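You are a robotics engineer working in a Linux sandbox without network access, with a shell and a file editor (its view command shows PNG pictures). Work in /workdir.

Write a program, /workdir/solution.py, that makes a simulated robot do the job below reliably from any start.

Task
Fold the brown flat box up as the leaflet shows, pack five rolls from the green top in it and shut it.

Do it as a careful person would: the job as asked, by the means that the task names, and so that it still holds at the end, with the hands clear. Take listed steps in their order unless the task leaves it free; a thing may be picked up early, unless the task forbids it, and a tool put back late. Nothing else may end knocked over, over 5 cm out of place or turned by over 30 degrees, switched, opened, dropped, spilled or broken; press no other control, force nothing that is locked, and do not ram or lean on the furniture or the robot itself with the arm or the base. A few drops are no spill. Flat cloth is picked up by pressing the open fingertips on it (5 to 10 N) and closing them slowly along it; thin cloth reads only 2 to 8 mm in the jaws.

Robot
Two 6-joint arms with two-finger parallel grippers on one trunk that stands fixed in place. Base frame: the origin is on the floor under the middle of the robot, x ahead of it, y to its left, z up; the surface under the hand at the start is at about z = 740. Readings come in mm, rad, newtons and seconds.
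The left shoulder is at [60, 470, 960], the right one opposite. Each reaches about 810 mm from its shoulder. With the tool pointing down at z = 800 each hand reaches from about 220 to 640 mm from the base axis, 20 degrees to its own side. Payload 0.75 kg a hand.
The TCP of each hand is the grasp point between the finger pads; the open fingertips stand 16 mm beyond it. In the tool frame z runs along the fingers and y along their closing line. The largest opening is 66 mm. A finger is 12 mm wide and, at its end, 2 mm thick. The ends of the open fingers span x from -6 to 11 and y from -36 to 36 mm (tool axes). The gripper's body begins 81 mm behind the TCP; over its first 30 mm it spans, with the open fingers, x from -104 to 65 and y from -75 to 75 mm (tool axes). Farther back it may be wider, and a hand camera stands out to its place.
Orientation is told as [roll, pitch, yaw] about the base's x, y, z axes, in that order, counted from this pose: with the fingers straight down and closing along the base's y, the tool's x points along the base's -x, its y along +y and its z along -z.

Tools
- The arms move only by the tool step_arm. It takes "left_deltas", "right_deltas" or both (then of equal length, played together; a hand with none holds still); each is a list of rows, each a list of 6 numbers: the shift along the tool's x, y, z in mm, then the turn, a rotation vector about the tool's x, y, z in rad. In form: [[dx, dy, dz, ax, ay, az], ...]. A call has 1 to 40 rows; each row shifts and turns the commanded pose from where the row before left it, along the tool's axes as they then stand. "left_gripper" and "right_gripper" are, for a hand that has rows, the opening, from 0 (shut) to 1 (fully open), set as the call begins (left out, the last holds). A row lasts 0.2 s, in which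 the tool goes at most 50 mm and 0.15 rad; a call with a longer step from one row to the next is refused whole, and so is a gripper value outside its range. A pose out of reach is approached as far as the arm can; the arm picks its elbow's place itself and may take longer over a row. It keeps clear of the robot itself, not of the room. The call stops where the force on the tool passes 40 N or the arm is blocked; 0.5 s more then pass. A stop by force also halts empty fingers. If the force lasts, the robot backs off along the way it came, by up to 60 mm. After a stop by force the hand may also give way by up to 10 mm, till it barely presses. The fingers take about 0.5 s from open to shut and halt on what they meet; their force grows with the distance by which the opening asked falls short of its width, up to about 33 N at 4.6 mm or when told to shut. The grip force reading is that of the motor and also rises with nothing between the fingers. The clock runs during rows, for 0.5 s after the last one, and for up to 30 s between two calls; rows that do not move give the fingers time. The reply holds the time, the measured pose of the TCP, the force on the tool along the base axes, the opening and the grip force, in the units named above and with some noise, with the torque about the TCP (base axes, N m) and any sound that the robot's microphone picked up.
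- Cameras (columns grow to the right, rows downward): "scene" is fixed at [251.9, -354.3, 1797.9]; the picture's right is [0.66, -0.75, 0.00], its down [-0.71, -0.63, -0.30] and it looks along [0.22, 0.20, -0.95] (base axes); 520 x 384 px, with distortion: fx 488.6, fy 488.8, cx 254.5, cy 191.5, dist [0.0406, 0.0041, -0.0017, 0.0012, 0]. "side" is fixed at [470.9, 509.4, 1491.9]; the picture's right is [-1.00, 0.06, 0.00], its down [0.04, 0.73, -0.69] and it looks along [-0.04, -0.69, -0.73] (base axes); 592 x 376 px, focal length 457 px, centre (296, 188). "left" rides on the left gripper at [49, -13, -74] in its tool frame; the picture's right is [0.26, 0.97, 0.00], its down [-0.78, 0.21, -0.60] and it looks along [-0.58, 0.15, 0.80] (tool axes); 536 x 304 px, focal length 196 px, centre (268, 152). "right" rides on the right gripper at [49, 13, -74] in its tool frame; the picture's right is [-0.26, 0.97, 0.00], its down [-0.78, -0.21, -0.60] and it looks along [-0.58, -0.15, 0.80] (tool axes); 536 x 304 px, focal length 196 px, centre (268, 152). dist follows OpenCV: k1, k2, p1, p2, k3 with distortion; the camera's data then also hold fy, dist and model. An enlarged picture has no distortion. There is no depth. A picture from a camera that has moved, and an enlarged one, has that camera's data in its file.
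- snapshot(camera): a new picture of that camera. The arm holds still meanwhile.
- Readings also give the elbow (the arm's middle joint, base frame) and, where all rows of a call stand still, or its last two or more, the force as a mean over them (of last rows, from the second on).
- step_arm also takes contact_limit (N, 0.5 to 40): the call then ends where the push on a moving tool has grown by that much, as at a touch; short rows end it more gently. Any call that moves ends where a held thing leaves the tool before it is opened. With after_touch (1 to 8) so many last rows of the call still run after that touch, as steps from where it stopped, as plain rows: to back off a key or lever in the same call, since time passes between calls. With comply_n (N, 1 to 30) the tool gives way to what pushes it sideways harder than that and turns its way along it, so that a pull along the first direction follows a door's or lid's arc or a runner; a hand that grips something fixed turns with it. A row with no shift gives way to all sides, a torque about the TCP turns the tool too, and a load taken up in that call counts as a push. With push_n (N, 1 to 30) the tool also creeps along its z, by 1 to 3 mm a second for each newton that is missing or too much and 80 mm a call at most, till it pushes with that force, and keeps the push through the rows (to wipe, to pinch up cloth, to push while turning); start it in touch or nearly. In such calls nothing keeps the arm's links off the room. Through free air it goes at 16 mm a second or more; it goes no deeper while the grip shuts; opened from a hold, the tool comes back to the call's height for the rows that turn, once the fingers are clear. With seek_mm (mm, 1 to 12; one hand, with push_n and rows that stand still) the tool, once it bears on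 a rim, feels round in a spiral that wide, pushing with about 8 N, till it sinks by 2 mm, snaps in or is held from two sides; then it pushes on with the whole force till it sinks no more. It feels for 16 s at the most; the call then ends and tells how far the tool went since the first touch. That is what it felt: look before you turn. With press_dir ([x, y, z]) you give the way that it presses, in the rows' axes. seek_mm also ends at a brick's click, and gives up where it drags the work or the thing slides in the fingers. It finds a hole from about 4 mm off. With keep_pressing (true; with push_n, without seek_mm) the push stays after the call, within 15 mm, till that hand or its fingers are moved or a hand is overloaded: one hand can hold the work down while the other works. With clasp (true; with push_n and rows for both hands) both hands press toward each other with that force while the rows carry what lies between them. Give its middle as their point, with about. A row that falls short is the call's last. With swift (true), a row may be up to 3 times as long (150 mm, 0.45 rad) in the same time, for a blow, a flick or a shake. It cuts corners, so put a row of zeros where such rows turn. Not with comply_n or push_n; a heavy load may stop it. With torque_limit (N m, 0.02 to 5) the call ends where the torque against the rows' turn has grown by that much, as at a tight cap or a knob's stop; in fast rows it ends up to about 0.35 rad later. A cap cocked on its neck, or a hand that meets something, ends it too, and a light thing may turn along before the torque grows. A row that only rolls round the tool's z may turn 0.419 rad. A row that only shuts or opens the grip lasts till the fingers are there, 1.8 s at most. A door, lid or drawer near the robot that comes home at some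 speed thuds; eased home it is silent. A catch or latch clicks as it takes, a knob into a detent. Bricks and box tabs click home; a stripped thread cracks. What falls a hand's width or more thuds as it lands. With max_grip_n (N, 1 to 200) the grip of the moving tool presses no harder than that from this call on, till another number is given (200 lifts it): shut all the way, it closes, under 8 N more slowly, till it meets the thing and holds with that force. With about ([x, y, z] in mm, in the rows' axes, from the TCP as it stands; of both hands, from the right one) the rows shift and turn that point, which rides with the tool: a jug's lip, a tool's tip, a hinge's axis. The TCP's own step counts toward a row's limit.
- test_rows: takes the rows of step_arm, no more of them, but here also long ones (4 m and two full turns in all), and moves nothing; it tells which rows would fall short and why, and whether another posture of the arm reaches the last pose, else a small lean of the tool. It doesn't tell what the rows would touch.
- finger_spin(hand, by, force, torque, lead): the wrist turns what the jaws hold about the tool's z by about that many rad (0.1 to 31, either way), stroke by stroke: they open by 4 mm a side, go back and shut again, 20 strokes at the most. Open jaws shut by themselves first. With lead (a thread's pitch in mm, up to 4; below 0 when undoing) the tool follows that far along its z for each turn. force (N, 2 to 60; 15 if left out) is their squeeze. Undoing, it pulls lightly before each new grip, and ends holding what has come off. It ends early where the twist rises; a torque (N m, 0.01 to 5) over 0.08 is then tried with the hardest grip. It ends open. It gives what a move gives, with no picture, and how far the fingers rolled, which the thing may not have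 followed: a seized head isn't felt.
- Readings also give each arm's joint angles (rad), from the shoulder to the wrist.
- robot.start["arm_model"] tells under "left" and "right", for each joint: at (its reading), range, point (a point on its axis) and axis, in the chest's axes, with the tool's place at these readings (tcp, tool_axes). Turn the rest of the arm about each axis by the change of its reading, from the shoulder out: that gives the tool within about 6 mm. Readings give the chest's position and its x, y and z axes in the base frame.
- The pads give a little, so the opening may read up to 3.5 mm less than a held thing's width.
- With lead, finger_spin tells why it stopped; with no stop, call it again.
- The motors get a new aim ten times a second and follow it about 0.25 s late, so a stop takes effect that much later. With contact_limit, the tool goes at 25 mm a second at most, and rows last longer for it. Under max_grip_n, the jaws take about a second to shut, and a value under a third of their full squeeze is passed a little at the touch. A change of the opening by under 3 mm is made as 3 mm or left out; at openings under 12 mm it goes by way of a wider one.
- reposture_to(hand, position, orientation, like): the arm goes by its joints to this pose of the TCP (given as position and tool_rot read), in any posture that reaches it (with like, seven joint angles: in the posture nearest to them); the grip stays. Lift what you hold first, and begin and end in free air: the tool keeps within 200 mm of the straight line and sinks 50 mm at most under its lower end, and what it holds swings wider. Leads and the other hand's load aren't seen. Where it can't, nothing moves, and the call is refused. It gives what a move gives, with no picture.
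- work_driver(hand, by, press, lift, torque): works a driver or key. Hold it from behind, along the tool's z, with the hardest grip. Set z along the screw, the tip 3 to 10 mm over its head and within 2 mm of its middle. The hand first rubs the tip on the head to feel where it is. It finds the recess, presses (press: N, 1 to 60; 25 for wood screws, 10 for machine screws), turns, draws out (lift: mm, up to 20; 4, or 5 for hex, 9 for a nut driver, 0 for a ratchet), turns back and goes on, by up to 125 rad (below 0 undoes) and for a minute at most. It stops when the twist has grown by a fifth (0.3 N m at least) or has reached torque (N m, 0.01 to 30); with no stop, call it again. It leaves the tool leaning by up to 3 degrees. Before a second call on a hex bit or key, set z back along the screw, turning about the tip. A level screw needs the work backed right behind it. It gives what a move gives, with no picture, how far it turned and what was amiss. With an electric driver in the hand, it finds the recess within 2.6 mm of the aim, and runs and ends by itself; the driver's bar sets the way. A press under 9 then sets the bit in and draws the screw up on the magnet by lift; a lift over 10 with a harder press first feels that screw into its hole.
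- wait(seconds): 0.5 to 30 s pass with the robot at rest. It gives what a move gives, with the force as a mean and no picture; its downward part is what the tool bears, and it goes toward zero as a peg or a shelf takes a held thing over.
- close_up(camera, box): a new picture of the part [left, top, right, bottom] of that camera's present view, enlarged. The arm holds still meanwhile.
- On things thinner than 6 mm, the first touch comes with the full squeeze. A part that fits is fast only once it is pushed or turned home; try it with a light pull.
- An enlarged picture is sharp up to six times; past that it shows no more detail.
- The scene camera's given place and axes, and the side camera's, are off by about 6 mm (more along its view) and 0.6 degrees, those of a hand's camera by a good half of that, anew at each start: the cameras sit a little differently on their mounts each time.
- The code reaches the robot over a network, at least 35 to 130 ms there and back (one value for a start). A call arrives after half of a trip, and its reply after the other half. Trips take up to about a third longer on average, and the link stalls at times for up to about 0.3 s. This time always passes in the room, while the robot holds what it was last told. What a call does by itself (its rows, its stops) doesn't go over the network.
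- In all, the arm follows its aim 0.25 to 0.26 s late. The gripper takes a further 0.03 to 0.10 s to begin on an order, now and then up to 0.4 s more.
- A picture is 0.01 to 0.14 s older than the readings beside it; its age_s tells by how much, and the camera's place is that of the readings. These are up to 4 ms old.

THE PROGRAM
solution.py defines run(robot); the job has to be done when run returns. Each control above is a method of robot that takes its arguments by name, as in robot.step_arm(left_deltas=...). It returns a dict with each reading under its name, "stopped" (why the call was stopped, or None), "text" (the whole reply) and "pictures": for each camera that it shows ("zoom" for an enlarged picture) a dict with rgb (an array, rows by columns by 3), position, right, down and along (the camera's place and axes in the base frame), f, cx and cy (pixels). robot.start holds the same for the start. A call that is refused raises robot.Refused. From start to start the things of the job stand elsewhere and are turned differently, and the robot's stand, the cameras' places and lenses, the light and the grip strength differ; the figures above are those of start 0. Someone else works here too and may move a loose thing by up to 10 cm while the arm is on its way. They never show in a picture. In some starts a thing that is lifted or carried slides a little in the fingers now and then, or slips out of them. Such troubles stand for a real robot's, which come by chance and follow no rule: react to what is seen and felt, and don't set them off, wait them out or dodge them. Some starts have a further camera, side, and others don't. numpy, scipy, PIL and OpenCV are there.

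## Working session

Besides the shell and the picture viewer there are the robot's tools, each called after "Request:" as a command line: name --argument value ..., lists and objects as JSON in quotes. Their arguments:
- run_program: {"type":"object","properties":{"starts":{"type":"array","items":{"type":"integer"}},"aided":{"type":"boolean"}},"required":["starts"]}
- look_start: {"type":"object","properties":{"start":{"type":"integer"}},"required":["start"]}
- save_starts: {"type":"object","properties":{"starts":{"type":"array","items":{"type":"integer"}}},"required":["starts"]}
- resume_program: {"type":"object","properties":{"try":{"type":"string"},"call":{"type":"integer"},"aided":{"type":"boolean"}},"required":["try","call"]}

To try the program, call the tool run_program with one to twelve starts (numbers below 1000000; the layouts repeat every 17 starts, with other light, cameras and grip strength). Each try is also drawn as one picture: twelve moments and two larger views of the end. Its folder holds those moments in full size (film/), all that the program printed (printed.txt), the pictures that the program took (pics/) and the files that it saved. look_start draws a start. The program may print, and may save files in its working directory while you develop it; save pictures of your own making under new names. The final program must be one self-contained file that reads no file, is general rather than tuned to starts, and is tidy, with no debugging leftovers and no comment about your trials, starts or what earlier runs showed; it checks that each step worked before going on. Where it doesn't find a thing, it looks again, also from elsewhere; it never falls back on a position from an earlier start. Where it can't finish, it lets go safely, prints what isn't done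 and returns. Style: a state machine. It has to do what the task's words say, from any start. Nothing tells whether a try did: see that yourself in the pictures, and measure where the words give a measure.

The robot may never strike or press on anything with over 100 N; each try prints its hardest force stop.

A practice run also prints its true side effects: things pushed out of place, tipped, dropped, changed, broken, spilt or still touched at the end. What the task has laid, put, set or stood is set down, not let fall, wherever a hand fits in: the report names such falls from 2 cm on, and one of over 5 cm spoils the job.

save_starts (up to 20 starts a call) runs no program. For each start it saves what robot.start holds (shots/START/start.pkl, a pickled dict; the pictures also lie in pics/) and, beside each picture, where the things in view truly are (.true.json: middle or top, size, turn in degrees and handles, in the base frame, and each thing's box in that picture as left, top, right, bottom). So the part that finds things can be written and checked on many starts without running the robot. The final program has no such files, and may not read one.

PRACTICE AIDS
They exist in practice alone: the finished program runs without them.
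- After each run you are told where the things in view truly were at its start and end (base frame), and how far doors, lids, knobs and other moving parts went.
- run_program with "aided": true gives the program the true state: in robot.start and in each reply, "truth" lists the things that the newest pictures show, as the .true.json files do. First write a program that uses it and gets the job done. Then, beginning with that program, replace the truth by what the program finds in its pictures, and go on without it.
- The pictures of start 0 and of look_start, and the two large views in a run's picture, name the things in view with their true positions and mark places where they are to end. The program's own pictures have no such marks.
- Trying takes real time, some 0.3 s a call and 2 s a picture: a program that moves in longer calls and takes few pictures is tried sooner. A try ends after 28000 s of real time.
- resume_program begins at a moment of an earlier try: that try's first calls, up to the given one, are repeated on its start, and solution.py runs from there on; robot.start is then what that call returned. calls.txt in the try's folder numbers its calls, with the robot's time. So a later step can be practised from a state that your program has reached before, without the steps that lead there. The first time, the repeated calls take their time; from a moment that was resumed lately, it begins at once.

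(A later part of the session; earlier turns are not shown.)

```bash
cd /workdir/dev; wc -l *.py; cat geo.py vis.py
```

```text
   20 an1.py
    8 an2.py
   56 an3.py
   32 an4.py
  165 arm.py
   13 build.py
   78 dbg.py
   39 e1.py
   28 e10.py
   38 e11.py
   27 e2.py
   22 e3.py
   57 e4.py
   15 e5.py
   28 e6.py
   12 e7.py
   24 e8.py
   18 e9.py
   44 fold0.py
  134 fold1.py
  159 geo.py
   11 k.py
    8 k2.py
   15 lib0.py
   19 mont.py
   29 rect.py
   23 rect2.py
   30 rob0.py
   21 top.py
   17 util.py
  238 vis.py
   98 world.py
 1526 total
import math
import time

import cv2
import numpy as np
from scipy.spatial.transform import Rotation

DOWN = np.diag([-1.0, 1.0, -1.0])
EX, EY, EZ = np.eye(3)
TABLE_Z = 740.0
CARD = 2.7


def vec(*xs):
    return np.array(xs, float)


def unit(v):
    return np.asarray(v, float) / np.linalg.norm(v)


def turn(rotvec):
    return cv2.Rodrigues(np.asarray(rotvec, float))[0]


def turn_deg(axis, degrees):
    return turn(unit(axis) * math.radians(degrees))


def rotvec_of(rot):
    return Rotation.from_matrix(rot).as_rotvec()


def frame(rot=None, pos=None):
    t = np.eye(4)
    if rot is not None:
        t[:3, :3] = rot
    if pos is not None:
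        t[:3, 3] = pos
    return t


def inverse(t):
    return frame(t[:3, :3].T, -t[:3, :3].T @ t[:3, 3])


def apply(t, points):
    return np.asarray(points, float) @ t[:3, :3].T + t[:3, 3]


def about(point, rot):
    point = np.asarray(point, float)
    return frame(rot, point - rot @ point)


def shift(*xyz):
    return frame(pos=vec(*xyz))


def flat_frame(x, y, yaw, z=TABLE_Z):
    return frame(turn(EZ * yaw), vec(x, y, z))


def yaw_of(t):
    return math.atan2(t[1, 0], t[0, 0])


# ---- box
def mirrored(half):
    return half + [(-u, v) for u, v in reversed(half)]


def make_panels():
    panels = {
        "base": (None, (0, 0), (1, 0), mirrored([(106.5, -81.6), (106.5, 81.6)])),
        "front": ("base", (0, 81.6), (1, 0), mirrored([(108.0, 81.6), (108.0, 134.5)])),
        "rim": ("front", (0, 134.5), (1, 0), mirrored([(103.8, 134.5), (103.8, 141.5)])),
        "inner": ("rim", (0, 141.5), (1, 0), mirrored([(103.6, 141.5), (100.9, 192.0)])),
        "back": ("base", (0, -81.6), (-1, 0), mirrored([(106.6, -134.4), (106.6, -81.6)])),
        "lid": ("back", (0, -134.4), (-1, 0), mirrored([(102.6, -288.4), (102.6, -134.4)])),
        "tuck": ("lid", (0, -288.2), (-1, 0), mirrored([(85.8, -333.3), (97.6, -288.2)])),
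    }
    for s, side in ((1, "far"), (-1, "near")):
        def outline(points):
            return [(s * u, v) for u, v in points][::s]
        panels[side + " side"] = ("base", (s * 106.5, 0), (0, -s),
                                  outline([(106.5, -79.0), (159.7, -79.0), (159.7, 79.0), (106.5, 79.0)]))
        for e, end in ((1, "front"), (-1, "back")):
            ear = [(109.7, 78.2), (157.7, 78.2), (157.7, 118.2), (147.7, 137.9), (109.7, 137.9)]
            panels[f"{side} {end} ear"] = (side + " side", (0, e * 78.2), (e, 0),
                                           outline([(u, e * v) for u, v in ear][::e]))
        panels[side + " wing"] = ("lid", (s * 102.2, 0), (0, -s),
                                  outline([(102.2, -280.9), (146.9, -264.1), (146.9, -190.6), (138.1, -173.0),
                                           (129.2, -159.5), (120.2, -149.6), (111.3, -143.5), (102.2, -141.3)]))
    return panels


PANELS = make_panels()


def panel_frames(angles):
    frames = {}
    for name, (parent, point, axis, _) in PANELS.items():
        if parent is None:
            frames[name] = shift(0, 0, CARD / 2)
        else:
            frames[name] = frames[parent] @ about(vec(*point, 0), turn_deg(vec(*axis, 0), angles.get(name, 0.0)))
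    return frames


# ---- arm
UPPER, FORE, HAND, CROOK = 305.9, 300.0, 199.7, 0.1974
SHOULDER = {"left": vec(60, 470, 960), "right": vec(60, -470, 960)}
Q_LOW = vec(-3.054, -1.815, 0.035, -3.054, -1.833, -3.054)
Q_HIGH = vec(3.054, 1.222, 3.107, 3.054, 2.199, 3.054)


def arm_frames(hand, q):
    """Frames of the six links; the last is the TCP."""
    s = 1.0 if hand == "right" else -1.0
    t1 = frame(turn(EZ * s * q[0]), SHOULDER[hand])
    t2 = t1 @ frame(turn(EY * q[1]))
    t3 = t2 @ shift(UPPER * math.sin(CROOK), 0, UPPER * math.cos(CROOK)) @ frame(turn(EY * q[2]))
    t4 = t3 @ shift(0, 0, FORE) @ frame(turn(EZ * s * q[3]))
    t5 = t4 @ frame(turn(EY * q[4]))
    t6 = t5 @ frame(turn(EZ * s * q[5])) @ shift(0, 0, HAND)
    return t1, t2, t3, t4, t5, t6


def joints_for(hand, tool, near=None):
    s = 1.0 if hand == "right" else -1.0
    w = tool[:3, 3] - HAND * tool[:3, 2] - SHOULDER[hand]
    d = np.linalg.norm(w)
    if d > UPPER + FORE - 0.5 or d < 60:
        return None
    azimuth = math.atan2(w[1], w[0])
    lean = math.atan2(math.hypot(w[0], w[1]), w[2]) - math.acos((UPPER ** 2 + d * d - FORE ** 2) / (2 * UPPER * d))
    bend = math.pi - math.acos((UPPER ** 2 + FORE ** 2 - d * d) / (2 * UPPER * FORE))
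    r = (turn(EZ * azimuth) @ turn(EY * (lean + bend))).T @ tool[:3, :3]
    pitch = math.acos(np.clip(r[2, 2], -1, 1))
    options = []
    for k in (1, -1):
        roll = math.atan2(k * r[1, 2], k * r[0, 2])
        spin = math.atan2(k * r[2, 1], -k * r[2, 0])
        options.append(vec(s * azimuth, lean - CROOK, bend + CROOK, s * roll, k * pitch, s * spin))
    if near is None:
        return options[0]
    return min(options, key=lambda q: np.abs(q - near)[3:].sum())


def jacobian(hand, q):
    """Shift (mm) and turn of the TCP for each radian of each joint."""
    s = 1.0 if hand == "right" else -1.0
    links = arm_frames(hand, q)
    columns = []
    for link, axis in zip(links, (s * EZ, EY, EY, s * EZ, EY, s * EZ)):
        a = link[:3, :3] @ axis
        columns.append(np.concatenate([np.cross(a, links[-1][:3, 3] - link[:3, 3]), a]))
    return np.array(columns).T
from geo import *


class View:
    """One picture with its camera."""

    def __init__(self, picture):
        self.rgb = np.ascontiguousarray(picture["rgb"])
        right, down = unit(picture["right"]), np.asarray(picture["down"], float)
        down = unit(down - right * (down @ right))
        self.pose = frame(np.column_stack([right, down, np.cross(right, down)]), picture["position"])
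        self.f = vec(picture["f"], picture.get("fy", picture["f"]))
        self.centre = vec(picture["cx"], picture["cy"]) - 0.5
        self.dist = np.asarray(picture.get("dist", np.zeros(5)), float)
        self.size = self.rgb.shape[1::-1]
        smooth = cv2.GaussianBlur(self.rgb.astype(np.float32), (0, 0), 0.8) + 4.0
        self.light = smooth[..., 1]
        self.red = np.log(smooth[..., 0] / smooth[..., 1])
        self.blue = np.log(smooth[..., 2] / smooth[..., 1])

    def pixels(self, points):
        """Pixel places of points given in the camera's frame."""
        xy = points[..., :2] / np.maximum(points[..., 2:], 1.0)
        if self.dist.any():
            k1, k2, p1, p2, k3 = self.dist[:5]
            x, y = np.clip(xy[..., 0], -3, 3), np.clip(xy[..., 1], -3, 3)
            r2 = x * x + y * y
            g = 1 + r2 * (k1 + r2 * (k2 + r2 * k3))
            xy = np.stack([x * g + 2 * p1 * x * y + p2 * (r2 + 2 * x * x),
                           y * g + p1 * (r2 + 2 * y * y) + 2 * p2 * x * y], -1)
        return xy * self.f + self.centre

    def project(self, points):
        return self.pixels(apply(inverse(self.pose), points))

    def on_plane(self, pixels, z):
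        k = np.array([[self.f[0], 0, self.centre[0]], [0, self.f[1], self.centre[1]], [0, 0, 1]])
        xy = cv2.undistortPoints(np.asarray(pixels, float).reshape(-1, 1, 2), k, self.dist).reshape(-1, 2)
        rays = np.column_stack([xy, np.ones(len(xy))]) @ self.pose[:3, :3].T
        return self.pose[:3, 3] + rays * ((z - self.pose[2, 3]) / rays[:, 2:])

    def inside(self, pixels, margin=1.0):
        return ((pixels > margin) & (pixels < vec(*self.size) - 1 - margin)).all(-1)

    def sample(self, layer, pixels):
        p = np.asarray(pixels, np.float32)
        shape = p.shape[:-1]
        p = p.reshape(shape[0], -1, 2)
        return cv2.remap(layer, p[..., 0], p[..., 1], cv2.INTER_LINEAR, borderMode=cv2.BORDER_REPLICATE).reshape(shape)


def make_rim_points(spacing=4.0):
    """Points along each panel's edges, with the edge's direction."""
    rims = {}
    for name, (_, _, _, outline) in PANELS.items():
        corners = np.array(outline, float)
        points, ways = [], []
        for a, b in zip(corners, np.roll(corners, -1, 0)):
            length = np.linalg.norm(b - a)
            for t in (np.arange(int(length / spacing)) + 0.5) / max(1, int(length / spacing)):
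                p = a + t * (b - a)
                if name == "inner" and p[1] > 190 and 38 < abs(p[0]) < 78:
                    continue
                points.append([*p, 0.0])
                ways.append([*(b - a) / length, 0.0])
        rims[name] = np.array(points), np.array(ways)
    return rims


RIMS = make_rim_points()


def panel_corners(name, placed):
    corners = np.array(PANELS[name][3], float)
    return [apply(placed, np.column_stack([corners, np.full(len(corners), z)])) for z in (-CARD / 2, CARD / 2)]


def clipped(polygon, nearest=8.0):
    out = []
    for a, b in zip(polygon, np.roll(polygon, -1, 0)):
        if a[2] >= nearest:
            out.append(a)
        if (a[2] >= nearest) != (b[2] >= nearest):
            out.append(a + (b - a) * (nearest - a[2]) / (b[2] - a[2]))
    return np.array(out).reshape(-1, 3)


def box_mask(view, box_in_camera, angles):
    mask = np.zeros(view.size[::-1], np.uint8)
    for name, placed in panel_frames(angles).items():
        corners = np.vstack([clipped(c) for c in panel_corners(name, box_in_camera @ placed)])
        if len(corners) >= 3:
            hull = cv2.convexHull((np.clip(view.pixels(corners), -8000, 8000) * 8).astype(np.int32))
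            cv2.fillConvexPoly(mask, hull, 1, shift=3)
    return mask


def outline_matches(view, box_in_camera, angles, reach_mm):
    """Where the card meets the green top near the model's outline: (panel, point on it, pixel, normal, px per mm)."""
    mask = box_mask(view, box_in_camera, angles)
    found = []
    for name, placed in panel_frames(angles).items():
        t = box_in_camera @ placed
        points, ways = RIMS[name]
        mid = apply(t, points)
        keep = (mid[:, 2] > 25) & view.inside(view.pixels(mid), 3)
        if not keep.any():
            continue
        points, ways, mid = points[keep], ways[keep], mid[keep]
        along = view.pixels(apply(t, points + ways)) - view.pixels(mid)
        normal = np.column_stack([along[:, 1], -along[:, 0]]) / np.maximum(np.linalg.norm(along, axis=1), 1e-6)[:, None]
        scale = view.f[0] / mid[:, 2]
        for sign in (1, -1):
            n = sign * normal
            rise = ((view.pixels(apply(t, points + EZ)) - view.pixels(mid)) * n).sum(1)
            edge = points + np.outer(np.sign(rise), EZ) * CARD / 2
            at = view.pixels(apply(t, edge))
            probes = at[:, None] + n[:, None] * (1.5 + np.outer(scale, [0.5, 2.0, 4.0]))[..., None]
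            free = np.flatnonzero(view.sample(mask, probes).max(1) == 0)
            if not len(free):
                continue
            half = np.maximum(reach_mm * scale[free], 2.0) + 3.0
            steps = np.outer(half, np.linspace(-1, 1, 49))
            line = at[free, None] + n[free, None] * steps[..., None]
            red, blue = view.sample(view.red, line), view.sample(view.blue, line)
            seen = view.inside(line, 0)
            gap = np.clip(np.round(2.6 / (half / 24)), 1, 14).astype(int)
            for k, i in enumerate(free):
                g, r = gap[k], red[k]
                drop = r[:-2 * g] - r[2 * g:]
                good = (drop > 0.27) & (r[:-2 * g] > 0.06) & (r[2 * g:] < -0.1) & (blue[k, :-2 * g] < -0.17)
                good &= seen[k, :-2 * g] & seen[k, 2 * g:]
                if not good.any():
                    continue
                j = int(np.argmax(np.where(good, drop - 0.15 * np.abs(np.arange(len(drop)) + g - 24) / 24, -9)))
                part = np.clip((r[j:j + 2 * g + 1] - r[j + 2 * g]) / drop[j], 0, 1)
                offset = steps[k, j] + (part.sum() - 0.5) * half[k] / 24
                found.append((name, edge[i], at[i] + n[i] * offset, n[i], scale[i]))
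    return found


def nudge(x):
    return frame(turn(x[3:6]), x[:3])


def solve_robust(residuals, x, sigma, centre=None, scale=1.0, rounds=4):
    """Gauss-Newton with Cauchy weights and a Gaussian prior; returns the estimate, its covariance and the residuals."""
    centre = np.zeros(len(x)) if centre is None else centre
    prior = np.diag(1 / sigma ** 2)
    for _ in range(rounds):
        r = residuals(x)
        jac = np.column_stack([(residuals(x + 1e-3 * s * e) - r) / (1e-3 * s) for s, e in zip(sigma, np.eye(len(x)))])
        w = 1 / (1 + (r / scale) ** 2) / scale ** 2
        info = jac.T @ (jac * w[:, None]) + prior
        x = x - np.linalg.solve(info, jac.T @ (w * r) + prior @ (x - centre))
    return x, np.linalg.inv(info), residuals(x)


def match_residuals(view, matches):
    names = sorted({m[0] for m in matches})
    groups = [(n, np.array([i for i, m in enumerate(matches) if m[0] == n])) for n in names]
    points, pixels, normals, scales = (np.array([m[k] for m in matches]) for k in (1, 2, 3, 4))
    unit_px = np.maximum(scales, 1.5)

    def residuals(box_in_camera, frames):
        placed = np.empty_like(points)
        for name, rows in groups:
            placed[rows] = apply(box_in_camera @ frames[name], points[rows])
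        return ((view.pixels(placed) - pixels) * normals).sum(1) / unit_px
    return residuals


def fit_camera(view, box, angles, reaches=(14, 8, 4, 2, 2), sig=(10, 0.06)):
    """Camera pose (base frame) that makes the box's outline fit."""
    x = np.zeros(6)
    sigma = vec(*[sig[0]] * 3, *[sig[1]] * 3)
    frames = panel_frames(angles)
    for reach in reaches:
        m = outline_matches(view, inverse(view.pose @ nudge(x)) @ box, angles, reach)
        if len(m) < 10:
            return None
        res = match_residuals(view, m)
        x, cov, r = solve_robust(lambda y: res(inverse(view.pose @ nudge(y)) @ box, frames), x, sigma, scale=reach / 4)
    return view.pose @ nudge(x), cov, r, m


def draw(view, box_in_camera, angles, matches=(), k=2):
    im = cv2.resize(view.rgb[:, :, ::-1], None, fx=k, fy=k, interpolation=cv2.INTER_CUBIC)
    for name, placed in panel_frames(angles).items():
        for z in (CARD / 2,):
            p = apply(box_in_camera @ placed, RIMS[name][0] + EZ * z)
            for u in (view.pixels(p[p[:, 2] > 10]) + 0.5) * k - 0.5:
                if np.abs(u).max() < 5000:
                    cv2.circle(im, (int(u[0] * 8), int(u[1] * 8)), 6, (255, 0, 0), -1, cv2.LINE_AA, 3)
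    for m in matches:
        u = (m[2] + 0.5) * k - 0.5
        cv2.circle(im, (int(u[0] * 8), int(u[1] * 8)), 7, (0, 0, 255), -1, cv2.LINE_AA, 3)
    return im


TIP_X, TIP_Z = 2.6, 16.0


def finger_edges(side, width):
    """Points on the outline of one fingertip as its hand camera sees it (tool frame), with the outline's direction."""
    y = width / 2
    a, b, c = vec(-2.1, side * y, TIP_Z), vec(7.2, side * y, TIP_Z), vec(7.2, side * (y + 3.1), TIP_Z)
    from_a, from_c = vec(-0.35, side * 0.1, -1), vec(0.22, side * 0.39, -1)
    backs = np.arange(3, 30, 2.5)
    points = [a + (b - a) * t for t in (0.25, 0.4, 0.6, 0.75)] + [a + from_a * t for t in backs] + [c + from_c * t for t in backs]
    return np.array(points), np.array([EX] * 4 + [-from_a] * len(backs) + [from_c] * len(backs))


def fit_mount(view, mount, width):
    """The hand camera's true place on the tool, from where it sees the open fingertips."""
    x = np.zeros(6)
    for reach in (14, 8, 4, 2, 2):
        into = inverse(mount @ nudge(x))
        matches = []
        for side in (1, -1):
            points, ways = finger_edges(side, width)
            at = view.pixels(apply(into, points))
            along = view.pixels(apply(into, points + ways)) - at
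            normals = side * np.column_stack([along[:, 1], -along[:, 0]]) / np.linalg.norm(along, axis=1)[:, None]
            steps = np.arange(-reach - 3, reach + 3.01, 0.25)
            for p, u, n, line in zip(points, at, normals, view.sample(view.light, at[:, None] + normals[:, None] * steps[:, None])):
                dark, bright = line[:-20], line[20:]
                score = np.where((dark < 0.55 * bright) & (dark < 70), (bright - dark) / (dark + 20), 0)
                j = int(np.argmax(score))
                if score[j] > 0.6:
                    part = np.clip((bright[j] - line[j:j + 21]) / (bright[j] - dark[j]), 0, 1)
                    matches.append((p, u + n * (steps[j] + (part.sum() - 0.5) * 0.25), n))
        if len(matches) < 30:
            return None
        points, pixels, normals = (np.array(column) for column in zip(*matches))
        x, _, r = solve_robust(lambda y: ((view.pixels(apply(inverse(mount @ nudge(y)), points)) - pixels) * normals).sum(1),
                               x, vec(2.5, 2.5, 4, 0.005, 0.005, 0.005), scale=reach / 5)
    return mount @ nudge(x) if (np.abs(r) < 0.5).sum() >= 36 else None
```

```bash
cd /workdir/dev; cat rob0.py world.py arm.py
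```

```text
from vis import *
import pickle


def pose_read(reading, hand):
    return frame(Rotation.from_euler("xyz", reading[hand + "_tool_rot"]).as_matrix() @ DOWN, reading[hand + "_position"])


def between(a, b, t):
    return frame(a[:3, :3] @ turn(t * rotvec_of(a[:3, :3].T @ b[:3, :3])), a[:3, 3] + t * (b[:3, 3] - a[:3, 3]))


def spaced(poses, step, twist):
    out = []
    for a, b in zip(poses, poses[1:]):
        d = inverse(a) @ b
        n = max(1, math.ceil(np.linalg.norm(d[:3, 3]) / step - 1e-6), math.ceil(np.linalg.norm(rotvec_of(d[:3, :3])) / twist - 1e-6))
        out += [between(a, b, (i + 1) / n) for i in range(n)]
    return out


def row_of(a, b):
    d = inverse(a) @ b
    return [float(x) for x in (*d[:3, 3], *rotvec_of(d[:3, :3]))]


def tool_at(pos, z, y):
    z = unit(z)
    y = unit(np.asarray(y, float) - z * (np.asarray(y, float) @ z))
    return frame(np.column_stack([np.cross(y, z), y, z]), pos)
from rob0 import *

HINGES = [name for name in PANELS if name != "base"]
POSE = slice(0, 3)
FOLDS = slice(3, 3 + len(HINGES))
FIXED_CAMERA = {"scene": slice(17, 23), "side": slice(23, 29)}
JOINT_OFFSET = {"left": slice(29, 35), "right": slice(35, 41)}
PLAY = {"left": slice(41, 47), "right": slice(47, 53)}
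MOUNT_TURN = {"left": slice(53, 56), "right": slice(56, 59)}
PLAY_SIGMA = vec(0.6, 0.6, 0.6, 0.002, 0.002, 0.002)


class World:
    """Kalman estimate of the box (place and folds), of the arms' joint offsets and of the cameras' mounts."""

    def __init__(self):
        self.x = np.zeros(59)
        sigma = np.zeros(59)
        sigma[POSE], sigma[FOLDS] = (30, 30, 0.1), 0.05
        for part in FIXED_CAMERA.values():
            sigma[part] = (6, 6, 10, 0.01, 0.01, 0.01)
        for hand in SHOULDER:
            sigma[JOINT_OFFSET[hand]] = (0.015, 0.015, 0.02, 0.04, 0.04, 0.04)
            sigma[PLAY[hand]], sigma[MOUNT_TURN[hand]] = PLAY_SIGMA, 0.005
        self.cov = np.diag(sigma ** 2)
        self.mount = {}

    def box(self, x=None):
        return flat_frame(*(self.x if x is None else x)[POSE])

    def angles(self, x=None):
        return dict(zip(HINGES, (self.x if x is None else x)[FOLDS]))

    def angle(self, name):
        return self.x[FOLDS.start + HINGES.index(name)]

    def reset(self, index, value, sigma):
        self.x[index] = value
        self.cov[index, :] = self.cov[:, index] = 0
        self.cov[index, index] = sigma ** 2

    def expect(self, name, angle, sigma):
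        self.reset(FOLDS.start + HINGES.index(name), angle, sigma)

    def loosen(self, mm, degrees):
        self.cov[POSE, POSE] += np.diag(vec(mm, mm, math.radians(degrees)) ** 2)

    def hand_moved(self, hand):
        for i, sigma in enumerate(PLAY_SIGMA):
            self.reset(PLAY[hand].start + i, 0.0, sigma)

    def tool(self, hand, q, x=None):
        x = self.x if x is None else x
        return arm_frames(hand, q + x[JOINT_OFFSET[hand]])[-1]

    def camera(self, view, x=None):
        x = self.x if x is None else x
        if view.name in FIXED_CAMERA:
            return view.given @ nudge(x[FIXED_CAMERA[view.name]])
        hand = view.name
        return (self.tool(hand, view.joints, x) @ nudge(x[PLAY[hand]])
                @ about(vec(TIP_X, 0, TIP_Z), turn(x[MOUNT_TURN[hand]])) @ self.mount[hand])

    def box_in(self, view, x=None):
        return inverse(self.camera(view, x)) @ self.box(x)

    def update(self, view, reaches=(8, 4, 2, 1.5), noise=0.5):
        """Fits the box's outline in one picture; returns the matches that agree."""
        parts = [POSE, FOLDS] + ([FIXED_CAMERA[view.name]] if view.name in FIXED_CAMERA else
                                 [JOINT_OFFSET[view.name], PLAY[view.name], MOUNT_TURN[view.name]])
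        index = np.concatenate([np.arange(p.start, p.stop) for p in parts])
        steps = np.sqrt(np.diag(self.cov)) * 1e-3
        prior = np.linalg.inv(self.cov)
        x = self.x.copy()
        for reach in reaches:
            matches = outline_matches(view, self.box_in(view, x), self.angles(x), reach)
            if len(matches) < 12:
                return []
            misfit = match_residuals(view, matches)
            frames, placed = panel_frames(self.angles(x)), self.box_in(view, x)
            r0 = misfit(placed, frames)
            jac = np.zeros((len(r0), len(x)))
            for i in index:
                y = x.copy()
                y[i] += steps[i]
                is_fold = FOLDS.start <= i < FOLDS.stop
                moved = misfit(placed, panel_frames(self.angles(y))) if is_fold else misfit(self.box_in(view, y), frames)
                jac[:, i] = (moved - r0) / steps[i]
            x0, scale = x.copy(), max(reach / 4, 0.4)
            for _ in range(4):
                r = r0 + jac @ (x - x0)
                w = 1 / (1 + (r / scale) ** 2) / max(scale, noise) ** 2
                info = jac.T @ (jac * w[:, None]) + prior
                x = x - np.linalg.solve(info, jac.T @ (w * r) + prior @ (x - self.x))
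        self.x, self.cov = x, np.linalg.inv(info)
        self.cov = (self.cov + self.cov.T) / 2
        view.pose = self.camera(view)
        return [m for m, e in zip(matches, r) if abs(e) < 0.7]
from world import *

LEVER = vec(450, 450, 350, 200, 200, 40)
STIFFNESS = vec(43, 265, 227, 10.4, 37, 10.4) * 1e3


class Arm:
    """One arm, driven in joint space with a lead that cancels the joints' friction."""

    def __init__(self, hand, world, reading):
        self.hand, self.world = hand, world
        self.q = None
        self.read(reading)
        self.sent = pose_read(reading, hand)
        self.aim = self.q.copy()
        self.way = np.zeros(6)
        self.lag = np.zeros(6)
        self.run_up = np.zeros(6)
        self.press, self.lead = 0.0, np.zeros(6)
        self.learned = {1: np.zeros(6), -1: np.zeros(6)}

    def read(self, reading):
        listed = np.delete(reading[self.hand + "_joint angles"], 2)
        q = joints_for(self.hand, pose_read(reading, self.hand), listed)
        self.q = listed if q is None or abs(listed[4]) < 0.1 else q
        self.width = reading[self.hand + "_width"]
        self.force = np.array(reading[self.hand + "_ft_force"])

    @property
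    def pose(self):
        return self.world.tool(self.hand, self.q)

    def joints(self, pose, near=None):
        offset = self.world.x[JOINT_OFFSET[self.hand]]
        q = joints_for(self.hand, pose, (self.aim if near is None else near) + offset)
        return None if q is None else q - offset

    def friction_lag(self, q, way):
        reach = np.linalg.norm(apply(arm_frames(self.hand, q)[-1], vec(0, 0, -90))[:2] - SHOULDER[self.hand][:2])
        forward = vec(-4, -17, -6, -3, -7, -4) * 1e-3 + self.learned[1]
        backward = vec(3, max(12 + 0.1 * (reach - 280), 12), 10, 4, 3, 3) * 1e-3 + self.learned[-1]
        return np.where(way > 0, forward, backward)

    def commands(self, poses, step, twist, press=0.0, at=0.0):
        """Commanded poses that carry the tool through the true poses, at last pressing down with the point `at` of the closing line."""
        out = []
        self.run_up = np.zeros(6)
        poses = spaced([self.world.tool(self.hand, self.aim)] + list(poses), step, twist)
        for pose, push in zip(poses, np.linspace(self.press, press, len(poses) + 1)[1:]):
            q = self.joints(pose)
            if q is None:
                raise RuntimeError("out of reach")
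            dq = q - self.aim
            way = np.where(np.abs(dq) < 1e-6, self.way, np.sign(dq))
            self.run_up = np.where(way == self.way, self.run_up, 0) + np.abs(dq)
            limit = 8 * np.abs(dq)
            self.lag += np.clip(self.friction_lag(q, way) - self.lag, -limit, limit)
            self.aim, self.way = q, way
            force = -push * EZ
            wrench = np.concatenate([force, np.cross(pose[:3, :3] @ vec(TIP_X, at, TIP_Z), force)])
            self.lead = jacobian(self.hand, q).T @ wrench / STIFFNESS
            self.lead[1] *= np.interp(self.lag[1], (-0.01, 0.02), (1.0, 1.35))
            out.append(arm_frames(self.hand, q - self.lag + self.lead)[-1])
        self.press = press
        return out

    def learn(self):
        miss = self.q - self.aim
        for j in np.flatnonzero(self.run_up > 0.02):
            self.learned[int(self.way[j])][j] += 0.4 * np.clip(miss[j], -0.015, 0.015)

    def correction(self):
        """The next commanded pose that takes up what is left of the joints' misses."""
        miss = self.aim - self.q
        for j in np.flatnonzero(np.abs(miss) * LEVER > 0.5):
            way = np.sign(miss[j])
            ahead = self.q[j] - (self.aim[j] - self.lag[j])
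            usual = self.friction_lag(self.aim, np.full(6, way))[j]
            if way != self.way[j] or way * (ahead - usual) > 0.004:
                self.lag[j] = usual + way * 0.002
            else:
                self.lag[j] -= 0.8 * miss[j]
            self.way[j] = way
        return arm_frames(self.hand, self.aim - self.lag)[-1]

    def miss(self):
        d = inverse(self.world.tool(self.hand, self.aim)) @ self.pose
        return np.linalg.norm(apply(d, vec(0, 0, TIP_Z)) - vec(0, 0, TIP_Z)), math.degrees(np.linalg.norm(rotvec_of(d[:3, :3])))


class Rig:
    """The robot with its arms and cameras."""

    def __init__(self, robot):
        self.robot = robot
        self.world = World()
        self.arms = {hand: Arm(hand, self.world, robot.start) for hand in SHOULDER}
        self.reply = robot.start
        self.cams = robot.start.get("pictures")

    def send(self, hand, commanded, width=None, **options):
        arm = self.arms[hand]
        poses = []
        for a, b in zip([arm.sent] + commanded, commanded):
            poses += spaced([a, b], 48, 0.14)
        if width is not None:
            options[hand + "_gripper"] = float(np.clip(width / 66, 0, 1))
        for i in range(0, len(poses), 40):
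            part = poses[i:i + 40]
            options[hand + "_deltas"] = [row_of(a, b) for a, b in zip([arm.sent] + part, part)]
            self.reply = self.robot.step_arm(**options)
            arm.sent = part[-1]
            for each in self.arms.values():
                each.read(self.reply)
            short = [f"{k}: {v}" for k, v in self.reply.items() if "out of reach" in k]
            if short:
                raise RuntimeError(short[0])
            if self.reply["stopped"]:
                print("STOPPED", self.reply["stopped"])
                arm.sent = pose_read(self.reply, hand)
                arm.aim, arm.lag, arm.press = arm.q.copy(), np.zeros(6), 0.0
                break
        self.world.hand_moved(hand)
        return self.reply

    def move(self, hand, poses, width=None, step=30.0, twist=0.11, free=True, settle=0, tolerance=1.0, press=0.0, at=0.0,
             **options):
        arm = self.arms[hand]
        self.send(hand, arm.commands(poses if isinstance(poses, list) else [poses], step, twist, press, at), width, **options)
        if free and not press:
            arm.learn()
        for _ in range(settle):
            mm, degrees = arm.miss()
            if mm < tolerance and degrees < 0.5 * tolerance:
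                break
            self.send(hand, [arm.correction()])

    def grip(self, hand, width, rows=2, **options):
        return self.send(hand, [self.arms[hand].sent] * rows, width, **options)

    def view(self, name, picture):
        view = View(picture)
        view.name, view.given = name, view.pose
        if name in self.arms:
            arm = self.arms[name]
            view.joints = arm.q.copy()
            if name not in self.world.mount:
                mount = fit_mount(view, inverse(pose_read(self.reply, name)) @ view.given, arm.width)
                if mount is None:
                    return None
                self.world.mount[name] = mount
        view.pose = self.world.camera(view)
        return view

    def look(self, name):
        self.seen = self.robot.snapshot(camera=name)
        return self.view(name, self.seen["pictures"][name])

    def zoom(self, name, points):
        """A close-up from a fixed camera of the part that holds the points."""
        whole = self.view(name, self.cams[name])
        at = whole.project(points)
        box = np.clip([*at.min(0), *at.max(0)], 0, [*whole.size] * 2)
        self.seen = self.robot.close_up(camera=name, box=[int(v) for v in box])
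        return self.view(name, self.seen["pictures"]["zoom"])
```

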